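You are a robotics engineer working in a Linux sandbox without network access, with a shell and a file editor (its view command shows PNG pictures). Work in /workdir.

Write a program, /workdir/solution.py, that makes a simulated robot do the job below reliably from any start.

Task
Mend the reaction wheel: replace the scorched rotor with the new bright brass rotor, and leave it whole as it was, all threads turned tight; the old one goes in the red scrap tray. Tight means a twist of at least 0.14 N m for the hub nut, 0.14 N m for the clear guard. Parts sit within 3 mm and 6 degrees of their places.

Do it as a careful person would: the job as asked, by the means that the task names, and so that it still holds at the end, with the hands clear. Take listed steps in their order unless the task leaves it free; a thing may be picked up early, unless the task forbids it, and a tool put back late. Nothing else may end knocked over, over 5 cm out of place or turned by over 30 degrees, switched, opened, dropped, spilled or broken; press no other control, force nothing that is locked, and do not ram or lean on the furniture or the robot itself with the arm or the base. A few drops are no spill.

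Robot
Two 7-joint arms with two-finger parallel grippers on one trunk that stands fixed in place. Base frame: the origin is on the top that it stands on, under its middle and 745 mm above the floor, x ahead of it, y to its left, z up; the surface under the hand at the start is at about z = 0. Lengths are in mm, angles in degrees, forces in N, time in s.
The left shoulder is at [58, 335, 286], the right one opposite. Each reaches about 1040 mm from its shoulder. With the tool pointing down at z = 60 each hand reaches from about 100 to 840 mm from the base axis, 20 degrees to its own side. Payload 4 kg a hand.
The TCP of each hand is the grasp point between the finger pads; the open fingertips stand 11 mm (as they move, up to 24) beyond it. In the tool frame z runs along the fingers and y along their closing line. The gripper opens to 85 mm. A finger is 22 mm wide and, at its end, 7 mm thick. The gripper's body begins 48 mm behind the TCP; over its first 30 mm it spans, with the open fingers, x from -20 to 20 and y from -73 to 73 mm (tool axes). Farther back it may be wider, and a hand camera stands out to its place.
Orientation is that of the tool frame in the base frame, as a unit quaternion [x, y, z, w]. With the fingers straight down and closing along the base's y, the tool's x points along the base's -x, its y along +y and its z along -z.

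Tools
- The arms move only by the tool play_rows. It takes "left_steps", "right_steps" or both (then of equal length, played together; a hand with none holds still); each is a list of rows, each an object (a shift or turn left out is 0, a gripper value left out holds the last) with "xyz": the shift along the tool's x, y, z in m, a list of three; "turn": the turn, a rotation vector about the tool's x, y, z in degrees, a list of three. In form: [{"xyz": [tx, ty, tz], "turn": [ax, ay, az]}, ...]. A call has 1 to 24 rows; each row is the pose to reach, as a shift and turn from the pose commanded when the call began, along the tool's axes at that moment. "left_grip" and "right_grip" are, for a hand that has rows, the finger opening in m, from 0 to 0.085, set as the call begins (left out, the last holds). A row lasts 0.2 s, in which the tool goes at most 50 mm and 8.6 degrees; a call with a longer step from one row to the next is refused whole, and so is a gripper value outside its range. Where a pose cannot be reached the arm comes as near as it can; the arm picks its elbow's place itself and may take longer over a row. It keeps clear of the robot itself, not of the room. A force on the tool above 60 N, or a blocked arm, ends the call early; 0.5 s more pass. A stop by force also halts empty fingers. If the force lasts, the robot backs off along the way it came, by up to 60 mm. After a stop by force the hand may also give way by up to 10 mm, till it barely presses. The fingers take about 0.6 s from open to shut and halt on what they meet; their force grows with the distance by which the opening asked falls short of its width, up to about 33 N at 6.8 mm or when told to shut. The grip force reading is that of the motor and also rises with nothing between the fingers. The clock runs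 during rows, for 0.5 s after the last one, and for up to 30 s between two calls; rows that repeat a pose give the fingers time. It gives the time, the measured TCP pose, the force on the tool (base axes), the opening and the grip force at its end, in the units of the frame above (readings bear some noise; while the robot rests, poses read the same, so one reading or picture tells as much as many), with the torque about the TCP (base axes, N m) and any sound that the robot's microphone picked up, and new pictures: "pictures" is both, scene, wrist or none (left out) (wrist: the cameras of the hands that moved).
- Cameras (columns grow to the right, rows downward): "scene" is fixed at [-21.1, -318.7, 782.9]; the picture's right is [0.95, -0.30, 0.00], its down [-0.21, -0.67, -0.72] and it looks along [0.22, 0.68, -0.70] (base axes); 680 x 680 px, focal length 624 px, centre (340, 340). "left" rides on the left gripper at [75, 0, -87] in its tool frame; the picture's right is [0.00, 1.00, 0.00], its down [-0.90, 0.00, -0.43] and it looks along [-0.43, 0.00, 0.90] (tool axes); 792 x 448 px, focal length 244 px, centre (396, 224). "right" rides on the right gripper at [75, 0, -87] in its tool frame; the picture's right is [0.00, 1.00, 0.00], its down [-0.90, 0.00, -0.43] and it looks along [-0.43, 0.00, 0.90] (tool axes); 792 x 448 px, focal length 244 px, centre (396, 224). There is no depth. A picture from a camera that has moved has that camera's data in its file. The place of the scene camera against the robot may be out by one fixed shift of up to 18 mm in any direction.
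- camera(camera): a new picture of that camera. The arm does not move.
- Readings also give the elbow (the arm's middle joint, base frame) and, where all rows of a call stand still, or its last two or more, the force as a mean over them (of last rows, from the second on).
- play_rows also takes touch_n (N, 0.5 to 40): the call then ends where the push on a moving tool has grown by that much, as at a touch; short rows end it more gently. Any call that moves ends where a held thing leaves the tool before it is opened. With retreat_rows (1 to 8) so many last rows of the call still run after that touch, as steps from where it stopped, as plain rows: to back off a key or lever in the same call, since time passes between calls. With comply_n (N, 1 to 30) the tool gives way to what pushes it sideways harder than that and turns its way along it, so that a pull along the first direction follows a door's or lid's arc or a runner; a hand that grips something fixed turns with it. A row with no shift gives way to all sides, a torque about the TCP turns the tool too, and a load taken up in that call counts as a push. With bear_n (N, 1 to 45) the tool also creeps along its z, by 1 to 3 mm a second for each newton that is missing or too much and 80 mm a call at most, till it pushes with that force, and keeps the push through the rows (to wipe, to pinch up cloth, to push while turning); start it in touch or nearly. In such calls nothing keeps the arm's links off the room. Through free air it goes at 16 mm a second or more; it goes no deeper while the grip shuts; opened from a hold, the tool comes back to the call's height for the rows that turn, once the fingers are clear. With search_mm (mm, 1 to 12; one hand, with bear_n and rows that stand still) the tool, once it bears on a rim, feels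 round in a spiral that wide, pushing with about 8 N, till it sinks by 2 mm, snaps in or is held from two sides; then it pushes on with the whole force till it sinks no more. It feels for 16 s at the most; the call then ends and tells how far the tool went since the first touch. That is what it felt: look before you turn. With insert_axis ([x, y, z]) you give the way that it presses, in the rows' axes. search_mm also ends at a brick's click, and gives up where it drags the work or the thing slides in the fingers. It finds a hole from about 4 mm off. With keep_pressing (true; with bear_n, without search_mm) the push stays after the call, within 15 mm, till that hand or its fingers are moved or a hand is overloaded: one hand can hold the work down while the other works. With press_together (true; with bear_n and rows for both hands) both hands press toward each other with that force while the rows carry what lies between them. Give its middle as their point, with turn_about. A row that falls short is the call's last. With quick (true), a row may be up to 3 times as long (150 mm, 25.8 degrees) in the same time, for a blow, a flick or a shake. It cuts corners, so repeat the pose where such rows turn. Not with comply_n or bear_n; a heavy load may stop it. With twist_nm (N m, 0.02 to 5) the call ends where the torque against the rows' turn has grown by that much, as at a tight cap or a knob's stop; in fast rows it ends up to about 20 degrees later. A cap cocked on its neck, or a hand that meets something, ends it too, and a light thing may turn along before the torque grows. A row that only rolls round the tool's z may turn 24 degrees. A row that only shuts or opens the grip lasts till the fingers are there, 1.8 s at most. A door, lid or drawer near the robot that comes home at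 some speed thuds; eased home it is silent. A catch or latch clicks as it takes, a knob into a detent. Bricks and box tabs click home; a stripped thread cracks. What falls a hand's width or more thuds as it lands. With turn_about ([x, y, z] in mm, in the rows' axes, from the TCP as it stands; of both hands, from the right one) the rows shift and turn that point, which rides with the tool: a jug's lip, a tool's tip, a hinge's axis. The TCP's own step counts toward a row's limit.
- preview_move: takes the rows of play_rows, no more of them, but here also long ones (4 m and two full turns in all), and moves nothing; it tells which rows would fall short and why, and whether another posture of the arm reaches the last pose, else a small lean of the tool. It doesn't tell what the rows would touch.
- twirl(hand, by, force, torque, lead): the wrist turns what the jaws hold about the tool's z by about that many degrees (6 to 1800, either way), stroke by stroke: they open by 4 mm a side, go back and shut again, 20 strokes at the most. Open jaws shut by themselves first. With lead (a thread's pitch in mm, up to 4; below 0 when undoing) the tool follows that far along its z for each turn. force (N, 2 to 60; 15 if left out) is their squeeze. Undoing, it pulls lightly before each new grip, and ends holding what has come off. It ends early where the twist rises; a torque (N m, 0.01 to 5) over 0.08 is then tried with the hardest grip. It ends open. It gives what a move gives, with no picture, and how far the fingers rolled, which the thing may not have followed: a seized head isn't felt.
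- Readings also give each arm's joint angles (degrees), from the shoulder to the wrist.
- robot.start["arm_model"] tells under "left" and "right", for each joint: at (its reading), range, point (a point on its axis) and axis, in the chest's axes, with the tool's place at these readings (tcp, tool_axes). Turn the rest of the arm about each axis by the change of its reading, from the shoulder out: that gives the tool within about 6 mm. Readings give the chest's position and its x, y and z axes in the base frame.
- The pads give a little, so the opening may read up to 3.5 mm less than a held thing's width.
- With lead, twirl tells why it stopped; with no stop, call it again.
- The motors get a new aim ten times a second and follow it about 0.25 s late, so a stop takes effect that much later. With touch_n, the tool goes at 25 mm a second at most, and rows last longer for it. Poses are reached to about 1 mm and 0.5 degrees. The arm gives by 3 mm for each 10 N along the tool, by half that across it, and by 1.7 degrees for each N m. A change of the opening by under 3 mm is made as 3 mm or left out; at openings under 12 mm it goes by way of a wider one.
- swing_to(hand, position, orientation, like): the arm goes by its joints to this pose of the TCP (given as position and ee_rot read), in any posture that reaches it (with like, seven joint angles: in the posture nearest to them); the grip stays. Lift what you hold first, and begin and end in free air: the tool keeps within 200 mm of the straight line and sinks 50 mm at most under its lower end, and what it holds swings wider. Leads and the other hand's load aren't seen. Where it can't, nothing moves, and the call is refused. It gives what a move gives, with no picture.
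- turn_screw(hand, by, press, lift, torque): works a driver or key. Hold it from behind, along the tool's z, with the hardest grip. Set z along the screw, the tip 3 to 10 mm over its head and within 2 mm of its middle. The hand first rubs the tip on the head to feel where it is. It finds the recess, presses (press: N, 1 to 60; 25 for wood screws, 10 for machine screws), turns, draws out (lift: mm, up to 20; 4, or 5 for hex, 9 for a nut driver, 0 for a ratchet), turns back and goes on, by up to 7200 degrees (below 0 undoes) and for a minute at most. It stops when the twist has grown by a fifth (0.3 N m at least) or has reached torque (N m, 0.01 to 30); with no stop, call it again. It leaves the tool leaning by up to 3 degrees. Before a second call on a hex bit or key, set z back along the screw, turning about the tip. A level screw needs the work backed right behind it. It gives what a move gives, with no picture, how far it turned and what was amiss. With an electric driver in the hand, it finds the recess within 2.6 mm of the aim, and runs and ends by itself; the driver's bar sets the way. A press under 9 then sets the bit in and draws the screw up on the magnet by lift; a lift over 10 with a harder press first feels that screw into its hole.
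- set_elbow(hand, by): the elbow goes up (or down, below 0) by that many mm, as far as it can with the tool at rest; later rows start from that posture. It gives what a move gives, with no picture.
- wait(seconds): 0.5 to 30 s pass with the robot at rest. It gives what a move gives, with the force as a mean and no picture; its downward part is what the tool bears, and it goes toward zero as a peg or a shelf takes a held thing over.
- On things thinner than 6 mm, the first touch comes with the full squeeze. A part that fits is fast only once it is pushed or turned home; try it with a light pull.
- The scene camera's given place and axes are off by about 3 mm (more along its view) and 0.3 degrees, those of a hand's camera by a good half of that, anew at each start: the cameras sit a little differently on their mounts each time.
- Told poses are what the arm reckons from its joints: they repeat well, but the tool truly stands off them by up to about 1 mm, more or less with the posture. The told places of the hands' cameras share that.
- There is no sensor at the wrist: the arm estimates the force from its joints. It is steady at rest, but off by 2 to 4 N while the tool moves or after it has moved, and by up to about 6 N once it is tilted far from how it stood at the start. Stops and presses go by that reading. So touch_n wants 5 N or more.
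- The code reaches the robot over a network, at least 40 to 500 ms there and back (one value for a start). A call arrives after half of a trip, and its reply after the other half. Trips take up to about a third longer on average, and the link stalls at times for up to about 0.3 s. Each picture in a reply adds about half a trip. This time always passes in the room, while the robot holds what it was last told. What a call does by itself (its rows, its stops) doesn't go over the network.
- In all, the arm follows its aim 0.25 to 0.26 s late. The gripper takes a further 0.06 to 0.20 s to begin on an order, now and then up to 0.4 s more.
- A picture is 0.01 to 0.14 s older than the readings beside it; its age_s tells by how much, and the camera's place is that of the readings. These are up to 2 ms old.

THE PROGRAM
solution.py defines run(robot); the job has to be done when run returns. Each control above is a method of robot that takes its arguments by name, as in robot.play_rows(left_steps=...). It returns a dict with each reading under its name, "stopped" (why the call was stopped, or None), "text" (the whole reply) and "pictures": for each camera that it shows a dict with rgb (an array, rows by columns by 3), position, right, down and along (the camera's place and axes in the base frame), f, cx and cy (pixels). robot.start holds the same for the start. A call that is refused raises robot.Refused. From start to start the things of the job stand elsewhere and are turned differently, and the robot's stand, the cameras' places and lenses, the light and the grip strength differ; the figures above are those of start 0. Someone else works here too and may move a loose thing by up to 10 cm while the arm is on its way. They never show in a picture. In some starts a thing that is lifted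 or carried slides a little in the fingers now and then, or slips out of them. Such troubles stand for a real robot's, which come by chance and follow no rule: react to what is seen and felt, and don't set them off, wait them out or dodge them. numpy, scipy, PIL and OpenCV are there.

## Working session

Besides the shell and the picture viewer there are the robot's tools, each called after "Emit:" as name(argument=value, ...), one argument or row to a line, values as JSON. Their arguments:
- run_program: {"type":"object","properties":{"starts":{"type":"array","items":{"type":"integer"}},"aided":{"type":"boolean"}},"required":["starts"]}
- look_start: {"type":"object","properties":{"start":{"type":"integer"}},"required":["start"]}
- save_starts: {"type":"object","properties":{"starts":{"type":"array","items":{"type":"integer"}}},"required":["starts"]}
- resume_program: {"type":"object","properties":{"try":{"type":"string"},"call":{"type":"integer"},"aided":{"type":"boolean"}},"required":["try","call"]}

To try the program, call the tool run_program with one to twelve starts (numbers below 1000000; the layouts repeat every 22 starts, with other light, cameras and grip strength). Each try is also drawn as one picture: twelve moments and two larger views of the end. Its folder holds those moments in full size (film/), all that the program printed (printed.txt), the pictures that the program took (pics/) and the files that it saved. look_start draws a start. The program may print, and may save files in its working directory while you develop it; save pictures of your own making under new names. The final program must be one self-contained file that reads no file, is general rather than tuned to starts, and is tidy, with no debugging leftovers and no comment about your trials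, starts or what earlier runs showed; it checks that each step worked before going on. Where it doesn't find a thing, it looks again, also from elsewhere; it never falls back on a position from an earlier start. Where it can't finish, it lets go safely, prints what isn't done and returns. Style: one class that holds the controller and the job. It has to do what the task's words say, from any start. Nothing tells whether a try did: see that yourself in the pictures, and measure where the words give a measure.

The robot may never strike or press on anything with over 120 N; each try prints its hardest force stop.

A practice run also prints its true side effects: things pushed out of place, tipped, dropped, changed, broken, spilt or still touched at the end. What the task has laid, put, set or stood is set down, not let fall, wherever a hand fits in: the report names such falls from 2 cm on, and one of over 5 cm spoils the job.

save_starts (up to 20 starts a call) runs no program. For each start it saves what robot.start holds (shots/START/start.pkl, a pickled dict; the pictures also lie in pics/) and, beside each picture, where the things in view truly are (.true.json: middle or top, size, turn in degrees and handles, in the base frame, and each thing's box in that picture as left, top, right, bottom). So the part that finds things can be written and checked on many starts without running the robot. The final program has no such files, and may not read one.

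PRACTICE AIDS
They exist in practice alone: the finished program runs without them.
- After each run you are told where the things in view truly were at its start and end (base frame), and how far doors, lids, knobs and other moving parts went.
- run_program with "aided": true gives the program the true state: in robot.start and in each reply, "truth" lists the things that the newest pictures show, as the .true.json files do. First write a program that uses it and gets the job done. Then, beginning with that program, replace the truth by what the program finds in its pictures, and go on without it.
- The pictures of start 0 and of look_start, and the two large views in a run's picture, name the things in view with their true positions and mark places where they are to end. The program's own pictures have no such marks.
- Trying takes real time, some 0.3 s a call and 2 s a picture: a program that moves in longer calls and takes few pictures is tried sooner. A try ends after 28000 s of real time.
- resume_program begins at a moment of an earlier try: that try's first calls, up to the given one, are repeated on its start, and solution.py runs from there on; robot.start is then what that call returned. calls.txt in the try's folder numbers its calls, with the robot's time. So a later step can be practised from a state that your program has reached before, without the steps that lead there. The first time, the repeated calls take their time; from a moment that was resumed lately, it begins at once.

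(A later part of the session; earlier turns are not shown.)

Emit:
run_program(
  starts=[154,155,156,157,158,159,160,161,162,163,164,165],
  aided=true,
)

```text
start 154: the program ran to its end; ended at 3170 s after 1243 calls; force stops 1, the hardest at 71 N; side effects: none; picture: runs/034_start154/film.png
truly, at the start (base frame, mm): wheel motor base middle [189.0, 367.0, 34.0], turned -99.0 degrees; bright brass rotor middle [166.0, 67.0, 8.0], turned 88.0 degrees; encoder disc middle [189.0, 367.0, 52.0], turned -99.0 degrees; hub nut middle [189.0, 367.0, 65.0], turned -99.0 degrees; clear guard middle [189.0, 367.0, 55.0], turned -99.0 degrees; scorched rotor middle [189.0, 367.0, 38.0], turned -99.0 degrees; scrap top [75.0, 195.0, 4.0], turned 14.0 degrees; leaflet middle [402.0, 346.0, 133.0], turned -82.0 degrees; bronze filter middle [355.0, -305.0, 22.0], turned -90.0 degrees; red scrap tray middle [75.0, 195.0, 15.0], turned 14.0 degrees
truly, at the end (base frame, mm): wheel motor base middle [189.0, 368.0, 34.0], turned -99.0 degrees; bright brass rotor middle [166.0, 67.0, 8.0], turned 88.0 degrees; encoder disc middle [189.0, 368.0, 52.0], turned -99.0 degrees; hub nut middle [189.0, 368.0, 65.0], turned -99.0 degrees; clear guard middle [513.0, 110.0, 44.0], turned -172.0 degrees; scorched rotor middle [189.0, 368.0, 38.0], turned -99.0 degrees; scrap top [75.0, 195.0, 4.0], turned 14.0 degrees; bronze filter middle [355.0, -305.0, 22.0], turned -90.0 degrees
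truly, parts that move: top tool chest drawer slides from 0 (shut) to 375 (open) mm: 0 at the start, 0 to 0 on the way, 0 at the end; second tool chest drawer slides from 0 (shut) to 375 (open) mm: 0 at the start, 0 to 0 on the way, 0 at the end
[t=226] INJECT guard out r=41
Setback: the guard left the fingers
[t=278] RIGHT guard [ 49 335  36] tilt 114 true [513.0, 110.0, 44.0] tilt 92 r=414
Setback: no hand can get at the guard
Setback: the guard is nowhere to be seen
Setback: the left hand has no clear way to its rest
[t=907] RIGHT guard [ 47 324  33] tilt 114 true [513.0, 110.0, 44.0] tilt 92 r=412
Setback: no hand can get at the guard
[t=1019] RIGHT guard [133 347  50] tilt 86 true [513.0, 110.0, 44.0] tilt 92 r=411
Setback: no hand can get at the guard
[t=1134] RIGHT guard [ 47 328  34] tilt 116 true [513.0, 110.0, 44.0] tilt 92 r=412
Setback: no hand can get at the guard
Setback: the guard is nowhere to be seen
Setback: the guard is nowhere to be seen
Setback: the guard is nowhere to be seen
[t=2665] RIGHT guard [ 56 316  33] tilt 112 true [513.0, 110.0, 44.0] tilt 92 r=412
Setback: no hand can get at the guard
[t=2786] RIGHT guard [ 54 317  37] tilt 119 true [513.0, 110.0, 44.0] tilt 92 r=412
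Setback: no hand can get at the guard
[t=2913] RIGHT guard [140 343  51] tilt 91 true [513.0, 110.0, 44.0] tilt 92 r=412
Setback: no hand can get at the guard
Setback: the arm met something on its way
Not done: the scorched rotor isn't in the tray; the brass rotor isn't mounted; the disc isn't mounted; the nut isn't mounted; the guard isn't mounted
[t=3169] end

start 155: the program ran to its end; ended at 1378 s after 818 calls; force stops 0; side effects: none; picture: runs/034_start155/film.png
truly, at the start (base frame, mm): wheel motor base middle [249.0, 186.0, 34.0], turned -112.0 degrees; bright brass rotor middle [29.0, 200.0, 8.0], turned 84.0 degrees; encoder disc middle [249.0, 186.0, 52.0], turned -112.0 degrees; hub nut middle [249.0, 186.0, 65.0], turned -112.0 degrees; clear guard middle [249.0, 186.0, 55.0], turned -112.0 degrees; scorched rotor middle [249.0, 186.0, 38.0], turned -112.0 degrees; scrap top [371.0, 427.0, 4.0], turned -118.0 degrees; leaflet middle [383.0, -12.0, 133.0], turned -126.0 degrees; red scrap tray middle [371.0, 427.0, 15.0], turned -118.0 degrees
truly, at the end (base frame, mm): wheel motor base middle [247.0, 186.0, 34.0], turned -113.0 degrees; bright brass rotor middle [247.0, 186.0, 38.0], turned 23.0 degrees; encoder disc middle [247.0, 186.0, 52.0], turned -70.0 degrees; hub nut middle [248.0, 186.0, 65.0], turned 5.0 degrees; clear guard middle [517.0, 317.0, 43.0], turned -170.0 degrees; scorched rotor middle [373.0, 428.0, 12.0], turned -80.0 degrees; scrap top [371.0, 427.0, 4.0], turned -118.0 degrees; leaflet middle [383.0, -12.0, 133.0], turned -126.0 degrees
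[t=131] INJECT guard out r=30
Setback: the guard left the fingers
[t=165] RIGHT guard [242 449  45] tilt 94 true [239.0, 446.0, 44.0] tilt 92 r=261
Setback: the fingers didn't get the guard
[t=207] RIGHT guard [255 474  43] tilt 94 true [254.0, 473.0, 43.0] tilt 92 r=290
Setback: the fingers came down on something at the guard
[t=444] RIGHT guard [251 473  44] tilt 91 true [253.0, 474.0, 43.0] tilt 92 r=288
Setback: the fingers came down on something at the guard
[t=608] RIGHT guard [250 476  42] tilt 93 true [252.0, 474.0, 43.0] tilt 92 r=289
[t=657] FOUND guard [517.3 317.2   0. ] true [517.0, 317.0, 43.0] tilt 0 r=297
[t=840] INJECT nut out r=38
Setback: the nut left the fingers
[t=856] FOUND nut [315.3 363.2   0. ] true [315.0, 362.0, 6.0] tilt 180 r=188
[t=873] INJECT disc out r=36
Setback: the disc left the fingers
[t=875] FOUND disc [293.2 279.1   0. ] true [293.0, 279.0, 6.0] tilt 0 r=103
Setback: the fingers didn't get the brass rotor
[t=1034] INJECT brass rotor back r=102
Setback: the brass rotor left the fingers
[t=1037] FOUND brass rotor [203.2  95.    0. ] true [203.0, 95.0, 8.0] tilt 0 r=103
Setback: the nut didn't meet its thread
Setback: the nut didn't meet its thread
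Setback: the nut didn't meet its thread
Setback: the nut didn't catch its thread
Setback: the nut didn't meet its thread
Setback: the nut didn't meet its thread
Not done: the nut isn't mounted; the guard isn't mounted
[t=1378] end

start 156: the program ran to its end; ended at 1245 s after 607 calls; force stops 0; side effects: none; picture: runs/034_start156/film.png
truly, at the start (base frame, mm): wheel motor base middle [53.0, -179.0, 34.0], turned 92.0 degrees; bright brass rotor middle [170.0, -223.0, 8.0], turned -48.0 degrees; encoder disc middle [53.0, -179.0, 52.0], turned 92.0 degrees; hub nut middle [53.0, -179.0, 65.0], turned 92.0 degrees; clear guard middle [53.0, -179.0, 55.0], turned 92.0 degrees; scorched rotor middle [53.0, -179.0, 38.0], turned 92.0 degrees; scrap top [208.0, -478.0, 4.0], turned 67.0 degrees; red scrap tray middle [208.0, -478.0, 15.0], turned 67.0 degrees
truly, at the end (base frame, mm): wheel motor base middle [52.0, -180.0, 34.0], turned 93.0 degrees; bright brass rotor middle [170.0, -223.0, 8.0], turned -48.0 degrees; encoder disc middle [52.0, -180.0, 52.0], turned 92.0 degrees; hub nut middle [-11.0, -58.0, 11.0], turned -59.0 degrees; clear guard middle [193.0, 60.0, 43.0], turned -8.0 degrees; scorched rotor middle [52.0, -180.0, 38.0], turned 92.0 degrees; scrap top [208.0, -478.0, 4.0], turned 67.0 degrees
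[t=190] INJECT guard out r=33
Setback: the guard left the fingers
[t=228] RIGHT guard [198  -8  45] tilt 142 true [199.0, -6.0, 44.0] tilt 146 r=229
[t=271] RIGHT guard [174 -15  45] tilt 177 true [175.0, -16.0, 43.0] tilt 180 r=207
[t=449] RIGHT guard [200 -75  48] tilt 153 true [192.0, -64.0, 44.0] tilt 146 r=183
[t=482] RIGHT guard [ 230 -105   46] tilt 94 true [228.0, -103.0, 44.0] tilt 92 r=194
Setback: the fingers came down on something at the guard
[t=526] RIGHT guard [ 261 -106   45] tilt 94 true [264.0, -103.0, 44.0] tilt 92 r=230
Setback: the fingers came down on something at the guard
[t=573] RIGHT guard [ 265 -110   45] tilt 93 true [264.0, -108.0, 44.0] tilt 92 r=226
Setback: there is no clear way to the guard
[t=623] RIGHT guard [ 263 -111   46] tilt 94 true [264.0, -108.0, 44.0] tilt 92 r=229
Setback: the fingers came down on something at the guard
[t=668] RIGHT guard [ 242 -128   44] tilt 94 true [242.0, -125.0, 43.0] tilt 92 r=199
[t=724] FOUND guard [193.6  59.8   0. ] true [193.0, 60.0, 43.0] tilt 0 r=278
[t=990] INJECT nut out r=21
Setback: the nut left the fingers
[t=1042] RIGHT nut [-11 -59  13] tilt 90 true [-11.0, -58.0, 11.0] tilt 90 r=138
Setback: no hand can get at the nut
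[t=1069] RIGHT nut [-11 -59  12] tilt 90 true [-11.0, -58.0, 11.0] tilt 90 r=138
Setback: no hand can get at the nut
[t=1096] RIGHT nut [-11 -58  12] tilt 90 true [-11.0, -58.0, 11.0] tilt 90 r=138
Setback: no hand can get at the nut
[t=1123] RIGHT nut [-11 -58  12] tilt 90 true [-11.0, -58.0, 11.0] tilt 90 r=138
Setback: no hand can get at the nut
[t=1150] RIGHT nut [-12 -57  13] tilt 90 true [-11.0, -58.0, 11.0] tilt 90 r=138
Setback: no hand can get at the nut
[t=1177] RIGHT nut [-11 -58  13] tilt 87 true [-11.0, -58.0, 11.0] tilt 90 r=137
Setback: no hand can get at the nut
[t=1202] RIGHT nut [-11 -58  12] tilt 90 true [-11.0, -58.0, 11.0] tilt 90 r=138
Setback: no hand can get at the nut
[t=1229] RIGHT nut [-12 -57  12] tilt 90 true [-11.0, -58.0, 11.0] tilt 90 r=138
Setback: no hand can get at the nut
Not done: the scorched rotor isn't in the tray; the brass rotor isn't mounted; the disc isn't mounted; the nut isn't mounted; the guard isn't mounted
[t=1245] end

start 157: the program ran to its end; ended at 695 s after 278 calls; force stops 0; side effects: none; picture: runs/034_start157/film.png
truly, at the start (base frame, mm): wheel motor base middle [247.0, 320.0, 34.0], turned -174.0 degrees; bright brass rotor middle [78.0, 194.0, 8.0], turned 75.0 degrees; encoder disc middle [247.0, 320.0, 52.0], turned -174.0 degrees; hub nut middle [247.0, 320.0, 65.0], turned -174.0 degrees; clear guard middle [247.0, 320.0, 55.0], turned -174.0 degrees; scorched rotor middle [247.0, 320.0, 38.0], turned -174.0 degrees; scrap top [340.0, 503.0, 4.0], turned -132.0 degrees; leaflet middle [365.0, 101.0, 133.0], turned -144.0 degrees; red scrap tray middle [340.0, 503.0, 15.0], turned -132.0 degrees
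truly, at the end (base frame, mm): wheel motor base middle [249.0, 319.0, 34.0], turned -172.0 degrees; bright brass rotor middle [78.0, 194.0, 8.0], turned 75.0 degrees; encoder disc middle [249.0, 319.0, 52.0], turned -173.0 degrees; hub nut middle [249.0, 319.0, 65.0], turned -172.0 degrees; clear guard middle [191.0, 181.0, 44.0], turned -122.0 degrees; scorched rotor middle [249.0, 319.0, 38.0], turned -172.0 degrees; scrap top [340.0, 503.0, 4.0], turned -132.0 degrees
[t=149] INJECT guard out r=49
Setback: the guard left the fingers
[t=322] RIGHT guard [233 158  43] tilt 142 true [232.0, 157.0, 44.0] tilt 146 r=161
[t=378] RIGHT guard [190 182  45] tilt 95 true [191.0, 181.0, 44.0] tilt 92 r=149
Setback: no hand can get at the guard
[t=403] RIGHT guard [190 181  44] tilt 93 true [191.0, 181.0, 44.0] tilt 92 r=148
Setback: no hand can get at the guard
[t=428] RIGHT guard [192 182  45] tilt 93 true [191.0, 181.0, 44.0] tilt 92 r=149
Setback: no hand can get at the guard
[t=454] RIGHT guard [190 181  43] tilt 93 true [191.0, 181.0, 44.0] tilt 92 r=148
Setback: no hand can get at the guard
[t=478] RIGHT guard [190 181  43] tilt 93 true [191.0, 181.0, 44.0] tilt 92 r=149
Setback: no hand can get at the guard
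[t=504] RIGHT guard [190 181  44] tilt 93 true [191.0, 181.0, 44.0] tilt 92 r=149
Setback: no hand can get at the guard
[t=529] RIGHT guard [189 181  44] tilt 93 true [191.0, 181.0, 44.0] tilt 92 r=149
Setback: no hand can get at the guard
[t=554] RIGHT guard [191 180  44] tilt 90 true [191.0, 181.0, 44.0] tilt 92 r=149
Setback: no hand can get at the guard
[t=578] RIGHT guard [190 180  43] tilt 93 true [191.0, 181.0, 44.0] tilt 92 r=149
Setback: no hand can get at the guard
[t=603] RIGHT guard [191 180  44] tilt 90 true [191.0, 181.0, 44.0] tilt 92 r=149
Setback: no hand can get at the guard
[t=628] RIGHT guard [191 180  43] tilt 90 true [191.0, 181.0, 44.0] tilt 92 r=149
Setback: no hand can get at the guard
[t=652] RIGHT guard [190 181  44] tilt 93 true [191.0, 181.0, 44.0] tilt 92 r=149
Setback: no hand can get at the guard
[t=676] RIGHT guard [190 181  43] tilt 92 true [191.0, 181.0, 44.0] tilt 92 r=149
Setback: no hand can get at the guard
Not done: the scorched rotor isn't in the tray; the brass rotor isn't mounted; the disc isn't mounted; the nut isn't mounted; the guard isn't mounted
[t=694] end

start 158: the program ran to its end; ended at 1013 s after 387 calls; force stops 0; side effects: none; picture: runs/034_start158/film.png
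truly, at the start (base frame, mm): wheel motor base middle [179.0, 140.0, 34.0], turned -119.0 degrees; bright brass rotor middle [11.0, 160.0, 8.0], turned 31.0 degrees; encoder disc middle [179.0, 140.0, 52.0], turned -119.0 degrees; clear guard middle [179.0, 140.0, 55.0], turned -119.0 degrees; scorched rotor middle [179.0, 140.0, 38.0], turned -119.0 degrees; scrap top [209.0, 342.0, 4.0], turned 133.0 degrees; leaflet middle [474.0, 152.0, 133.0], turned -74.0 degrees; bronze filter middle [355.0, -305.0, 22.0], turned -90.0 degrees; red scrap tray middle [209.0, 342.0, 15.0], turned 133.0 degrees
truly, at the end (base frame, mm): wheel motor base middle [178.0, 140.0, 34.0], turned -119.0 degrees; bright brass rotor middle [11.0, 160.0, 8.0], turned 31.0 degrees; encoder disc middle [178.0, 140.0, 52.0], turned -119.0 degrees; hub nut middle [178.0, 140.0, 65.0], turned -119.0 degrees; clear guard middle [103.0, -128.0, 43.0], turned 179.0 degrees; scorched rotor middle [178.0, 140.0, 38.0], turned -119.0 degrees; scrap top [209.0, 342.0, 4.0], turned 133.0 degrees; bronze filter middle [355.0, -305.0, 22.0], turned -90.0 degrees
[t=154] INJECT guard out r=36
Setback: the guard left the fingers
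Setback: the guard is nowhere to be seen
[t=667] RIGHT guard [  66 -330   40] tilt 115 true [169.0, -127.0, 44.0] tilt 92 r=270
Setback: no hand can get at the guard
[t=720] RIGHT guard [ 168 -128   44] tilt 95 true [169.0, -127.0, 44.0] tilt 92 r=270
Setback: the fingers came down on something at the guard
[t=754] RIGHT guard [ 117 -126   45] tilt 95 true [120.0, -125.0, 44.0] tilt 92 r=274
Setback: the fingers didn't get the guard
[t=807] RIGHT guard [ 105 -128   43] tilt 94 true [103.0, -128.0, 43.0] tilt 92 r=280
Setback: no hand can get at the guard
[t=830] RIGHT guard [ 106 -128   42] tilt 92 true [103.0, -128.0, 43.0] tilt 92 r=280
Setback: no hand can get at the guard
[t=854] RIGHT guard [ 102 -128   42] tilt 92 true [103.0, -128.0, 43.0] tilt 92 r=280
Setback: no hand can get at the guard
[t=877] RIGHT guard [ 102 -128   43] tilt 92 true [103.0, -128.0, 43.0] tilt 92 r=280
Setback: no hand can get at the guard
[t=900] RIGHT guard [ 105 -128   43] tilt 93 true [103.0, -128.0, 43.0] tilt 92 r=280
Setback: no hand can get at the guard
[t=922] RIGHT guard [ 100 -128   45] tilt 94 true [103.0, -128.0, 43.0] tilt 92 r=280
Setback: no hand can get at the guard
[t=944] RIGHT guard [ 106 -128   43] tilt 94 true [103.0, -128.0, 43.0] tilt 92 r=280
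Setback: no hand can get at the guard
[t=968] RIGHT guard [ 105 -128   42] tilt 92 true [103.0, -128.0, 43.0] tilt 92 r=280
Setback: no hand can get at the guard
[t=991] RIGHT guard [ 106 -128   42] tilt 93 true [103.0, -128.0, 43.0] tilt 92 r=280
Setback: no hand can get at the guard
Not done: the scorched rotor isn't in the tray; the brass rotor isn't mounted; the disc isn't mounted; the nut isn't mounted; the guard isn't mounted
[t=1013] end

start 159: the program ran to its end; ended at 664 s after 311 calls; force stops 0; side effects: none; picture: runs/034_start159/film.png
truly, at the start (base frame, mm): wheel motor base middle [140.0, 85.0, 34.0], turned -70.0 degrees; bright brass rotor middle [55.0, 203.0, 8.0], turned -16.0 degrees; encoder disc middle [140.0, 85.0, 52.0], turned -70.0 degrees; clear guard middle [140.0, 85.0, 55.0], turned -70.0 degrees; scorched rotor middle [140.0, 85.0, 38.0], turned -70.0 degrees; scrap top [284.0, 310.0, 4.0], turned -105.0 degrees; leaflet middle [393.0, 18.0, 133.0], turned -132.0 degrees; red scrap tray middle [284.0, 310.0, 15.0], turned -105.0 degrees
truly, at the end (base frame, mm): wheel motor base middle [140.0, 84.0, 34.0], turned -70.0 degrees; bright brass rotor middle [55.0, 203.0, 8.0], turned -16.0 degrees; encoder disc middle [140.0, 84.0, 52.0], turned -70.0 degrees; hub nut middle [140.0, 84.0, 65.0], turned -70.0 degrees; clear guard middle [21.0, -222.0, 44.0], turned -160.0 degrees; scorched rotor middle [140.0, 84.0, 38.0], turned -70.0 degrees; scrap top [284.0, 310.0, 4.0], turned -105.0 degrees; leaflet middle [393.0, 18.0, 133.0], turned -132.0 degrees
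[t=144] INJECT guard out r=30
Setback: the guard left the fingers
[t=319] RIGHT guard [  92 -172   45] tilt 93 true [91.0, -171.0, 44.0] tilt 92 r=260
Setback: the fingers came down on something at the guard
[t=352] RIGHT guard [  92 -173   42] tilt 92 true [91.0, -172.0, 43.0] tilt 92 r=261
Setback: the fingers came down on something at the guard
[t=387] RIGHT guard [ 108 -177   42] tilt 92 true [108.0, -176.0, 43.0] tilt 92 r=263
Setback: the fingers came down on something at the guard
[t=423] RIGHT guard [ 110 -177   43] tilt 92 true [109.0, -176.0, 43.0] tilt 92 r=262
Setback: the fingers didn't get the guard
[t=489] RIGHT guard [  23 -222   44] tilt 94 true [21.0, -222.0, 44.0] tilt 92 r=328
Setback: no hand can get at the guard
[t=508] RIGHT guard [  22 -222   45] tilt 94 true [21.0, -222.0, 44.0] tilt 92 r=328
Setback: no hand can get at the guard
[t=528] RIGHT guard [  22 -222   46] tilt 94 true [21.0, -222.0, 44.0] tilt 92 r=328
Setback: no hand can get at the guard
[t=547] RIGHT guard [  22 -222   45] tilt 94 true [21.0, -222.0, 44.0] tilt 92 r=328
Setback: no hand can get at the guard
[t=565] RIGHT guard [  23 -222   45] tilt 94 true [21.0, -222.0, 44.0] tilt 92 r=328
Setback: no hand can get at the guard
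[t=584] RIGHT guard [  23 -222   45] tilt 94 true [21.0, -222.0, 44.0] tilt 92 r=328
Setback: no hand can get at the guard
[t=603] RIGHT guard [  22 -222   45] tilt 94 true [21.0, -222.0, 44.0] tilt 92 r=328
Setback: no hand can get at the guard
[t=622] RIGHT guard [  23 -222   45] tilt 94 true [21.0, -222.0, 44.0] tilt 92 r=328
Setback: no hand can get at the guard
[t=641] RIGHT guard [  23 -222   44] tilt 94 true [21.0, -222.0, 44.0] tilt 92 r=328
Setback: no hand can get at the guard
Not done: the scorched rotor isn't in the tray; the brass rotor isn't mounted; the disc isn't mounted; the nut isn't mounted; the guard isn't mounted
[t=663] end

start 160: the program ran to its end; ended at 504 s after 248 calls; force stops 0; side effects: none; picture: runs/034_start160/film.png
truly, at the start (base frame, mm): wheel motor base middle [179.0, 223.0, 34.0], turned -168.0 degrees; bright brass rotor middle [8.0, 184.0, 8.0], turned 39.0 degrees; encoder disc middle [179.0, 223.0, 52.0], turned -168.0 degrees; clear guard middle [179.0, 223.0, 55.0], turned -168.0 degrees; scorched rotor middle [179.0, 223.0, 38.0], turned -168.0 degrees; scrap top [301.0, 400.0, 4.0], turned -159.0 degrees; leaflet middle [426.0, 6.0, 133.0], turned -121.0 degrees; red scrap tray middle [301.0, 400.0, 15.0], turned -159.0 degrees
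truly, at the end (base frame, mm): wheel motor base middle [178.0, 223.0, 34.0], turned -168.0 degrees; bright brass rotor middle [8.0, 184.0, 8.0], turned 39.0 degrees; encoder disc middle [178.0, 223.0, 52.0], turned -168.0 degrees; hub nut middle [178.0, 223.0, 65.0], turned -168.0 degrees; clear guard middle [97.0, -65.0, 44.0], turned -161.0 degrees; scorched rotor middle [178.0, 223.0, 38.0], turned -168.0 degrees; scrap top [301.0, 400.0, 4.0], turned -159.0 degrees
[t=127] INJECT guard out r=33
Setback: the guard left the fingers
[t=158] RIGHT guard [169 -29  44] tilt 94 true [167.0, -29.0, 44.0] tilt 92 r=254
Setback: the fingers came down on something at the guard
[t=186] RIGHT guard [204 -42  44] tilt 95 true [204.0, -42.0, 44.0] tilt 92 r=268
Setback: the fingers came down on something at the guard
[t=216] RIGHT guard [201 -44  46] tilt 94 true [203.0, -44.0, 44.0] tilt 92 r=269
Setback: the fingers came down on something at the guard
[t=261] RIGHT guard [164 -34  42] tilt 93 true [167.0, -32.0, 44.0] tilt 92 r=255
Setback: the fingers didn't get the guard
[t=304] RIGHT guard [ 94 -67  44] tilt 95 true [97.0, -65.0, 44.0] tilt 92 r=299
Setback: no hand can get at the guard
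[t=327] RIGHT guard [ 95 -69  46] tilt 90 true [97.0, -65.0, 44.0] tilt 92 r=295
Setback: no hand can get at the guard
[t=349] RIGHT guard [ 95 -69  47] tilt 90 true [97.0, -65.0, 44.0] tilt 92 r=296
Setback: no hand can get at the guard
[t=372] RIGHT guard [ 94 -69  50] tilt 90 true [97.0, -65.0, 44.0] tilt 92 r=296
Setback: no hand can get at the guard
[t=393] RIGHT guard [ 96 -67  42] tilt 93 true [97.0, -65.0, 44.0] tilt 92 r=295
Setback: no hand can get at the guard
[t=415] RIGHT guard [ 99 -65  42] tilt 93 true [97.0, -65.0, 44.0] tilt 92 r=295
Setback: no hand can get at the guard
[t=437] RIGHT guard [ 96 -68  44] tilt 91 true [97.0, -65.0, 44.0] tilt 92 r=295
Setback: no hand can get at the guard
[t=461] RIGHT guard [ 99 -65  42] tilt 93 true [97.0, -65.0, 44.0] tilt 92 r=295
Setback: no hand can get at the guard
[t=483] RIGHT guard [ 96 -68  44] tilt 91 true [97.0, -65.0, 44.0] tilt 92 r=295
Setback: no hand can get at the guard
Not done: the scorched rotor isn't in the tray; the brass rotor isn't mounted; the disc isn't mounted; the nut isn't mounted; the guard isn't mounted
[t=504] end

start 161: the program ran to its end; ended at 4206 s after 1588 calls; force stops 0; side effects: none; picture: runs/034_start161/film.png
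truly, at the start (base frame, mm): wheel motor base middle [282.0, 233.0, 34.0], turned 171.0 degrees; bright brass rotor middle [171.0, 362.0, 8.0], turned 55.0 degrees; encoder disc middle [282.0, 233.0, 52.0], turned 171.0 degrees; hub nut middle [282.0, 233.0, 65.0], turned 171.0 degrees; clear guard middle [282.0, 233.0, 55.0], turned 171.0 degrees; scorched rotor middle [282.0, 233.0, 38.0], turned 171.0 degrees; scrap top [365.0, 411.0, 4.0], turned -149.0 degrees; leaflet middle [462.0, 51.0, 133.0], turned -142.0 degrees; red scrap tray middle [365.0, 411.0, 15.0], turned -149.0 degrees
truly, at the end (base frame, mm): wheel motor base middle [282.0, 233.0, 34.0], turned 171.0 degrees; bright brass rotor middle [171.0, 362.0, 8.0], turned 55.0 degrees; encoder disc middle [282.0, 233.0, 52.0], turned 171.0 degrees; hub nut middle [282.0, 233.0, 65.0], turned 171.0 degrees; clear guard middle [528.0, 399.0, 43.0], turned 128.0 degrees; scorched rotor middle [282.0, 233.0, 38.0], turned 171.0 degrees; scrap top [365.0, 411.0, 4.0], turned -149.0 degrees
truly, parts that move: top tool chest drawer slides from 0 (shut) to 375 (open) mm: 0 at the start, 0 to 0 on the way, 0 at the end; second tool chest drawer slides from 0 (shut) to 375 (open) mm: 0 at the start, 0 to 0 on the way, 0 at the end
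[t=147] INJECT guard out r=51
Setback: the guard left the fingers
Setback: the guard is nowhere to be seen
Setback: the guard is nowhere to be seen
Setback: the guard is nowhere to be seen
Setback: the guard is nowhere to be seen
Setback: the guard is nowhere to be seen
Setback: the guard is nowhere to be seen
Setback: the guard is nowhere to be seen
Setback: the guard is nowhere to be seen
Setback: the guard is nowhere to be seen
[t=3439] RIGHT guard [367 416  42] tilt 103 true [503.0, 390.0, 44.0] tilt 92 r=270
Setback: no hand can get at the guard
Setback: the guard is nowhere to be seen
Setback: the guard is nowhere to be seen
[t=4163] RIGHT guard [506 389  45] tilt 93 true [503.0, 390.0, 44.0] tilt 92 r=270
Setback: the fingers didn't get the guard
Not done: the scorched rotor isn't in the tray; the brass rotor isn't mounted; the disc isn't mounted; the nut isn't mounted; the guard isn't mounted
[t=4206] end

start 162: the program ran to its end; ended at 574 s after 322 calls; force stops 0; side effects: none; picture: runs/034_start162/film.png
truly, at the start (base frame, mm): wheel motor base middle [258.0, 322.0, 34.0], turned -120.0 degrees; bright brass rotor middle [4.0, 240.0, 8.0], turned 62.0 degrees; encoder disc middle [258.0, 322.0, 52.0], turned -120.0 degrees; hub nut middle [258.0, 322.0, 65.0], turned -120.0 degrees; clear guard middle [258.0, 322.0, 55.0], turned -120.0 degrees; scorched rotor middle [258.0, 322.0, 38.0], turned -120.0 degrees; scrap top [337.0, 516.0, 4.0], turned -119.0 degrees; leaflet middle [370.0, 82.0, 133.0], turned -126.0 degrees; red scrap tray middle [337.0, 516.0, 15.0], turned -119.0 degrees
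truly, at the end (base frame, mm): wheel motor base middle [260.0, 320.0, 34.0], turned -121.0 degrees; bright brass rotor middle [260.0, 321.0, 38.0], turned -85.0 degrees; encoder disc middle [260.0, 321.0, 52.0], turned -135.0 degrees; hub nut middle [90.0, 280.0, 6.0], turned 43.0 degrees; clear guard middle [182.0, 180.0, 43.0], turned 173.0 degrees; scorched rotor middle [339.0, 516.0, 12.0], turned -22.0 degrees; scrap top [337.0, 516.0, 4.0], turned -119.0 degrees
[t=352] INJECT nut out r=27
Setback: the nut left the fingers
[t=357] FOUND nut [ 89.5 279.    0. ] true [90.0, 280.0, 6.0] tilt 180 r=173
[t=374] INJECT disc out r=36
Setback: the disc left the fingers
[t=378] FOUND disc [193.8 266.9   0. ] true [194.0, 268.0, 6.0] tilt 0 r=82
Setback: no hand can get at the nut
Setback: no hand can get at the nut
Setback: no hand can get at the nut
Setback: no hand can get at the nut
Setback: no hand can get at the nut
Setback: no hand can get at the nut
Setback: no hand can get at the nut
Setback: no hand can get at the nut
Setback: no hand can get at the nut
Setback: no hand can get at the nut
Setback: no hand can get at the nut
Setback: no hand can get at the nut
Not done: the nut isn't mounted; the guard isn't mounted
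[t=574] end

start 163: the program ran to its end; ended at 1338 s after 991 calls; force stops 0; side effects: none; picture: runs/034_start163/film.png
truly, at the start (base frame, mm): wheel motor base middle [140.0, 21.0, 34.0], turned 98.0 degrees; bright brass rotor middle [278.0, 0.0, 8.0], turned 72.0 degrees; encoder disc middle [140.0, 21.0, 52.0], turned 98.0 degrees; clear guard middle [140.0, 21.0, 55.0], turned 98.0 degrees; scorched rotor middle [140.0, 21.0, 38.0], turned 98.0 degrees; scrap top [148.0, -182.0, 4.0], turned 93.0 degrees; red scrap tray middle [148.0, -182.0, 15.0], turned 93.0 degrees
truly, at the end (base frame, mm): 
truly, parts that move: top tool chest drawer slides from 0 (shut) to 375 (open) mm: 0 at the start, 0 to 0 on the way, 0 at the end
[t=138] INJECT guard out r=14
Setback: the guard left the fingers
[t=177] RIGHT guard [151  15  62] tilt 18 true [140.0, 21.0, 60.0] tilt 0 r=1
Setback: the fingers didn't get the guard
[t=239] FOUND guard on shaft true [135.0, 18.0, 60.0] tilt 0 r=0
[t=459] INJECT nut out r=40
Setback: the nut left the fingers
[t=475] RIGHT nut [152  80  18] tilt 3 true [152.0, 81.0, 18.0] tilt 180 r=64
[t=524] FOUND nut [ 64.6 155.6   0. ] true [50.0, 82.0, 29.0] tilt 177 r=105
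[t=555] INJECT disc out r=37
Setback: the disc left the fingers
[t=558] FOUND disc [100.8 115.    0. ] true [135.0, 19.0, 52.0] tilt 0 r=1
[t=608] INJECT brass rotor back r=67
Setback: the brass rotor left the fingers
[t=620] RIGHT brass rotor [213   0  17] tilt 16 true [278.0, 0.0, 8.0] tilt 0 r=145
[t=661] FOUND brass rotor [256.4 -83.8   0. ] true [278.0, 0.0, 8.0] tilt 0 r=145
Setback: the disc left the fingers
[t=733] RIGHT disc [147 126   6] tilt 175 true [135.0, 19.0, 52.0] tilt 0 r=1
[t=780] RIGHT disc [150 212   6] tilt 176 true [135.0, 19.0, 52.0] tilt 0 r=2
[t=873] RIGHT disc [229 111   7] tilt 174 true [135.0, 19.0, 52.0] tilt 0 r=2
[t=932] RIGHT disc [ 95 215   7] tilt 172 true [135.0, 19.0, 52.0] tilt 0 r=2
Setback: the disc left the fingers
[t=992] RIGHT disc [ 75 216   6] tilt 175 true [135.0, 19.0, 52.0] tilt 0 r=1
Setback: the arm met something on its way
[t=1040] RIGHT disc [ 75 215   6] tilt 175 true [135.0, 19.0, 52.0] tilt 0 r=1
Setback: the arm met something on its way
[t=1102] RIGHT disc [ 74 215   7] tilt 173 true [135.0, 19.0, 52.0] tilt 0 r=1
Setback: the arm met something on its way
[t=1149] RIGHT disc [ 75 215   7] tilt 174 true [135.0, 19.0, 52.0] tilt 0 r=1
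Setback: the arm met something on its way
[t=1196] RIGHT disc [ 75 215   7] tilt 174 true [135.0, 19.0, 52.0] tilt 0 r=1
Setback: the arm met something on its way
[t=1258] RIGHT disc [ 75 215   7] tilt 173 true [135.0, 19.0, 52.0] tilt 0 r=1
Setback: the arm met something on its way
[t=1320] RIGHT disc [ 75 215   6] tilt 175 true [135.0, 19.0, 52.0] tilt 0 r=1
Setback: the arm met something on its way
Not done: the disc isn't mounted; the nut isn't mounted; the guard isn't mounted
[t=1338] end

start 164: the program ran to its end; ended at 613 s after 344 calls; force stops 0; side effects: none; picture: runs/034_start164/film.png
truly, at the start (base frame, mm): wheel motor base middle [1.0, -583.0, 34.0], turned 104.0 degrees; bright brass rotor middle [239.0, -321.0, 8.0], turned 146.0 degrees; encoder disc middle [1.0, -583.0, 52.0], turned 104.0 degrees; hub nut middle [1.0, -583.0, 65.0], turned 104.0 degrees; clear guard middle [1.0, -583.0, 55.0], turned 104.0 degrees; scorched rotor middle [1.0, -583.0, 38.0], turned 104.0 degrees; scrap top [161.0, -551.0, 4.0], turned 83.0 degrees; red scrap tray middle [161.0, -551.0, 15.0], turned 83.0 degrees
truly, at the end (base frame, mm): wheel motor base middle [2.0, -584.0, 34.0], turned 104.0 degrees; bright brass rotor middle [239.0, -321.0, 8.0], turned 146.0 degrees; encoder disc middle [-57.0, -740.0, 6.0], turned 96.0 degrees; hub nut middle [-5.0, -673.0, 6.0], turned -43.0 degrees; clear guard middle [77.0, -740.0, 43.0], turned 104.0 degrees; scorched rotor middle [48.0, -646.0, 17.0], turned 107.0 degrees; scrap top [161.0, -551.0, 4.0], turned 83.0 degrees; red scrap tray middle [161.0, -551.0, 15.0], turned 83.0 degrees
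[t=150] INJECT guard out r=13
Setback: the guard left the fingers
[t=166] RIGHT guard [  17 -610   66] tilt 30 true [3.0, -616.0, 70.0] tilt 25 r=31
Setback: the fingers came down on something at the guard
[t=199] RIGHT guard [   6 -614   67] tilt 26 true [6.0, -614.0, 70.0] tilt 25 r=30
Setback: the guard left the fingers
[t=237] FOUND guard [  77.7 -740.9    0. ] true [77.0, -740.0, 43.0] tilt 0 r=173
[t=408] INJECT nut out r=7
Setback: the nut left the fingers
[t=413] FOUND nut [  -4.5 -674.1    0. ] true [-5.0, -673.0, 6.0] tilt 0 r=88
[t=453] INJECT scorched rotor out r=40
Setback: the scorched rotor left the fingers
[t=464] RIGHT scorched rotor [  48 -647   17] tilt 23 true [48.0, -646.0, 17.0] tilt 19 r=77
Setback: no hand can get at the scorched rotor
[t=482] RIGHT scorched rotor [  48 -647   18] tilt 21 true [48.0, -646.0, 17.0] tilt 19 r=77
Setback: no hand can get at the scorched rotor
[t=499] RIGHT scorched rotor [  48 -647   16] tilt 16 true [48.0, -646.0, 17.0] tilt 19 r=76
Setback: no hand can get at the scorched rotor
[t=516] RIGHT scorched rotor [  48 -647   17] tilt 20 true [48.0, -646.0, 17.0] tilt 19 r=77
Setback: no hand can get at the scorched rotor
[t=534] RIGHT scorched rotor [  48 -647   17] tilt 21 true [48.0, -646.0, 17.0] tilt 19 r=76
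Setback: no hand can get at the scorched rotor
[t=551] RIGHT scorched rotor [  48 -647   17] tilt 16 true [48.0, -646.0, 17.0] tilt 19 r=76
Setback: no hand can get at the scorched rotor
[t=568] RIGHT scorched rotor [  48 -647   17] tilt 17 true [48.0, -646.0, 17.0] tilt 19 r=76
Setback: no hand can get at the scorched rotor
[t=584] RIGHT scorched rotor [  48 -647   17] tilt 21 true [48.0, -646.0, 17.0] tilt 19 r=76
Setback: no hand can get at the scorched rotor
[t=603] RIGHT scorched rotor [  48 -647   17] tilt 16 true [48.0, -646.0, 17.0] tilt 19 r=76
Setback: no hand can get at the scorched rotor
Not done: the scorched rotor isn't in the tray; the brass rotor isn't mounted; the disc isn't mounted; the nut isn't mounted; the guard isn't mounted
[t=613] end

start 165: the program ran to its end; ended at 1399 s after 1242 calls; force stops 0; side effects: none; picture: runs/034_start165/film.png
truly, at the start (base frame, mm): wheel motor base middle [261.0, 220.0, 34.0], turned -177.0 degrees; bright brass rotor middle [112.0, 146.0, 8.0], turned 42.0 degrees; encoder disc middle [261.0, 220.0, 52.0], turned -177.0 degrees; hub nut middle [261.0, 220.0, 65.0], turned -177.0 degrees; clear guard middle [261.0, 220.0, 55.0], turned -177.0 degrees; scorched rotor middle [261.0, 220.0, 38.0], turned -177.0 degrees; scrap top [354.0, 411.0, 4.0], turned -144.0 degrees; leaflet middle [519.0, 118.0, 133.0], turned -122.0 degrees; red scrap tray middle [354.0, 411.0, 15.0], turned -144.0 degrees
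truly, at the end (base frame, mm): wheel motor base middle [260.0, 221.0, 34.0], turned -177.0 degrees; bright brass rotor middle [112.0, 146.0, 8.0], turned 42.0 degrees; encoder disc middle [62.0, 33.0, 6.0], turned 3.0 degrees; hub nut middle [358.0, 71.0, 6.0], turned -140.0 degrees; clear guard middle [215.0, -96.0, 43.0], turned -113.0 degrees; scorched rotor middle [260.0, 221.0, 38.0], turned -177.0 degrees; scrap top [354.0, 411.0, 4.0], turned -144.0 degrees; bronze filter middle [-35.0, -255.0, 22.0], turned -135.0 degrees; red scrap tray middle [354.0, 411.0, 15.0], turned -144.0 degrees; leaflet middle [519.0, 118.0, 133.0], turned -122.0 degrees
Setback: the guard left the fingers
[t=198] FOUND guard on shaft true [261.0, 220.0, 60.0] tilt 0 r=1
[t=433] INJECT nut out r=22
Setback: the nut left the fingers
[t=438] FOUND nut [357.7  71.4   0. ] true [358.0, 71.0, 6.0] tilt 180 r=180
[t=458] INJECT disc out r=7
Setback: the disc left the fingers
[t=472] RIGHT disc [312 199  18] tilt 175 true [313.0, 198.0, 18.0] tilt 180 r=58
[t=527] RIGHT disc [127   6   6] tilt 176 true [127.0, 6.0, 6.0] tilt 180 r=253
[t=584] RIGHT disc [100   3   7] tilt 174 true [100.0, 3.0, 6.0] tilt 180 r=271
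Setback: no hand can get at the disc
[t=606] RIGHT disc [99  5  9] tilt 168 true [100.0, 3.0, 6.0] tilt 180 r=271
[t=663] RIGHT disc [110   9   6] tilt 176 true [110.0, 8.0, 6.0] tilt 180 r=261
[t=719] RIGHT disc [105   8   6] tilt 176 true [106.0, 8.0, 6.0] tilt 180 r=263
Setback: no hand can get at the disc
[t=740] RIGHT disc [105   9   6] tilt 176 true [106.0, 8.0, 6.0] tilt 180 r=263
[t=797] RIGHT disc [111   4   7] tilt 173 true [113.0, 4.0, 6.0] tilt 180 r=263
Setback: no hand can get at the disc
[t=818] RIGHT disc [112   4   6] tilt 176 true [113.0, 4.0, 6.0] tilt 180 r=263
Setback: no hand can get at the disc
[t=838] RIGHT disc [112   4   6] tilt 178 true [113.0, 4.0, 6.0] tilt 180 r=263
[t=896] RIGHT disc [105   2   7] tilt 177 true [106.0, 2.0, 6.0] tilt 180 r=268
Setback: no hand can get at the disc
[t=917] RIGHT disc [105   3   7] tilt 176 true [106.0, 2.0, 6.0] tilt 180 r=268
Setback: there is no clear way to the disc
[t=938] RIGHT disc [105   3   7] tilt 176 true [106.0, 2.0, 6.0] tilt 180 r=268
Setback: there is no clear way to the disc
[t=960] RIGHT disc [105   2   7] tilt 174 true [106.0, 2.0, 6.0] tilt 180 r=268
[t=1012] RIGHT disc [112  61   7] tilt 173 true [113.0, 61.0, 6.0] tilt 180 r=218
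Setback: there is no free spot for the disc
Setback: there is no free spot for the disc
Setback: there is no free spot for the disc
Setback: there is no free spot for the disc
Setback: the right hand has no clear way to its rest
Not done: the scorched rotor isn't in the tray; the brass rotor isn't mounted; the disc isn't mounted; the nut isn't mounted; the guard isn't mounted
[t=1399] end
```

```bash
cd /workdir
grep -B6 "trouble the arm met" runs/034_start163/log.txt | grep -v outline | head -9 | cut -c1-330; echo; grep -B4 "trouble the arm met" runs/034_start154/log.txt | cut -c1-330 | tail -5;  tail -8 runs/034_start154/log.txt | cut -c1-330
```

```text
[1712r t=991.6] ## RIGHT disc [ 75 216   6] tilt 175 true [135.0, 19.0, 52.0] tilt 0 r=1
[1712r t=991.6] > right disc [ 75.  215.6   6.5] [-0.1  0.1 -1. ]
[1712r t=991.6] > come_across disc [ 75.3 215.3  -2.5] [-0.1  0.1 -1. ] 42
[1712r t=991.6] < come_across ([ 64.7 209.7  26.6],-152,-42)
[1712r t=991.6] > take disc [ 75.3 215.3  -2.5] -152.38 -42 28
[1718r t=1000.6]    play 8 {'opening': 50} l p=[ 62.  199.1  72.5] h=-151 F=[ 2.   3.  -0.6] Tz=-0.13 w=50.3 el=[-358  281  302] stopped in row 7 (left hand): the arm was blocked (forearm on something outside); the commanded pose is now th ['the left forearm leant on something, up to 65 N', 'hardest press of base, trunk or arm s
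[1718r t=1000.6] ## trouble the arm met something on its way
--
[1780r t=1039.5] ## RIGHT disc [ 75 215   6] tilt 175 true [135.0, 19.0, 52.0] tilt 0 r=1

[4337r t=3155.6] snap 238 wheel [189.0, 368.0, 34.0] y-99.0 | brass rotor [166.0, 67.0, 8.0] y88.0 | disc [189.0, 368.0, 52.0] y-99.0 | nut [189.0, 368.0, 65.0] y-99.0 | guard [513.0, 110.0, 44.0] y-172.0 | scorched rotor [189.0, 368.0, 38.0] y-99.0
[4337r t=3155.6] > find_tray . [ 71.8 197.1  13.1] 60
[4337r t=3155.6] < find_tray (np.float64(0.03), array([132.1, 251.4, 120. ]))
[4337r t=3155.6] > see_part . guard [367.3 584.3  53.9] (0, 4)
[4338r t=3155.6] > hover [343.9 650.3] ([367.3 584.3   0. ],110,0) (150, 220)
[4345r t=3164.6]    play 29 {'opening': 85} l p=[408.1 688.7 226.7] h=-158 F=[ 0.3 -0.8  4.9] Tz=0.02 w=81.3 el=[204 460 658] stopped in row 14 (left hand): the force on the tool passed its limit at 71 N (the readings are from after the 
[4351r t=3169.4]    play 17  l p=[ 58.  641.8 399.8] h=90 F=[-1.  -0.6 -0.3] Tz=-0.01 w=80.4 el=[ 54 331 706]  
[4351r t=3169.4] ## end
```

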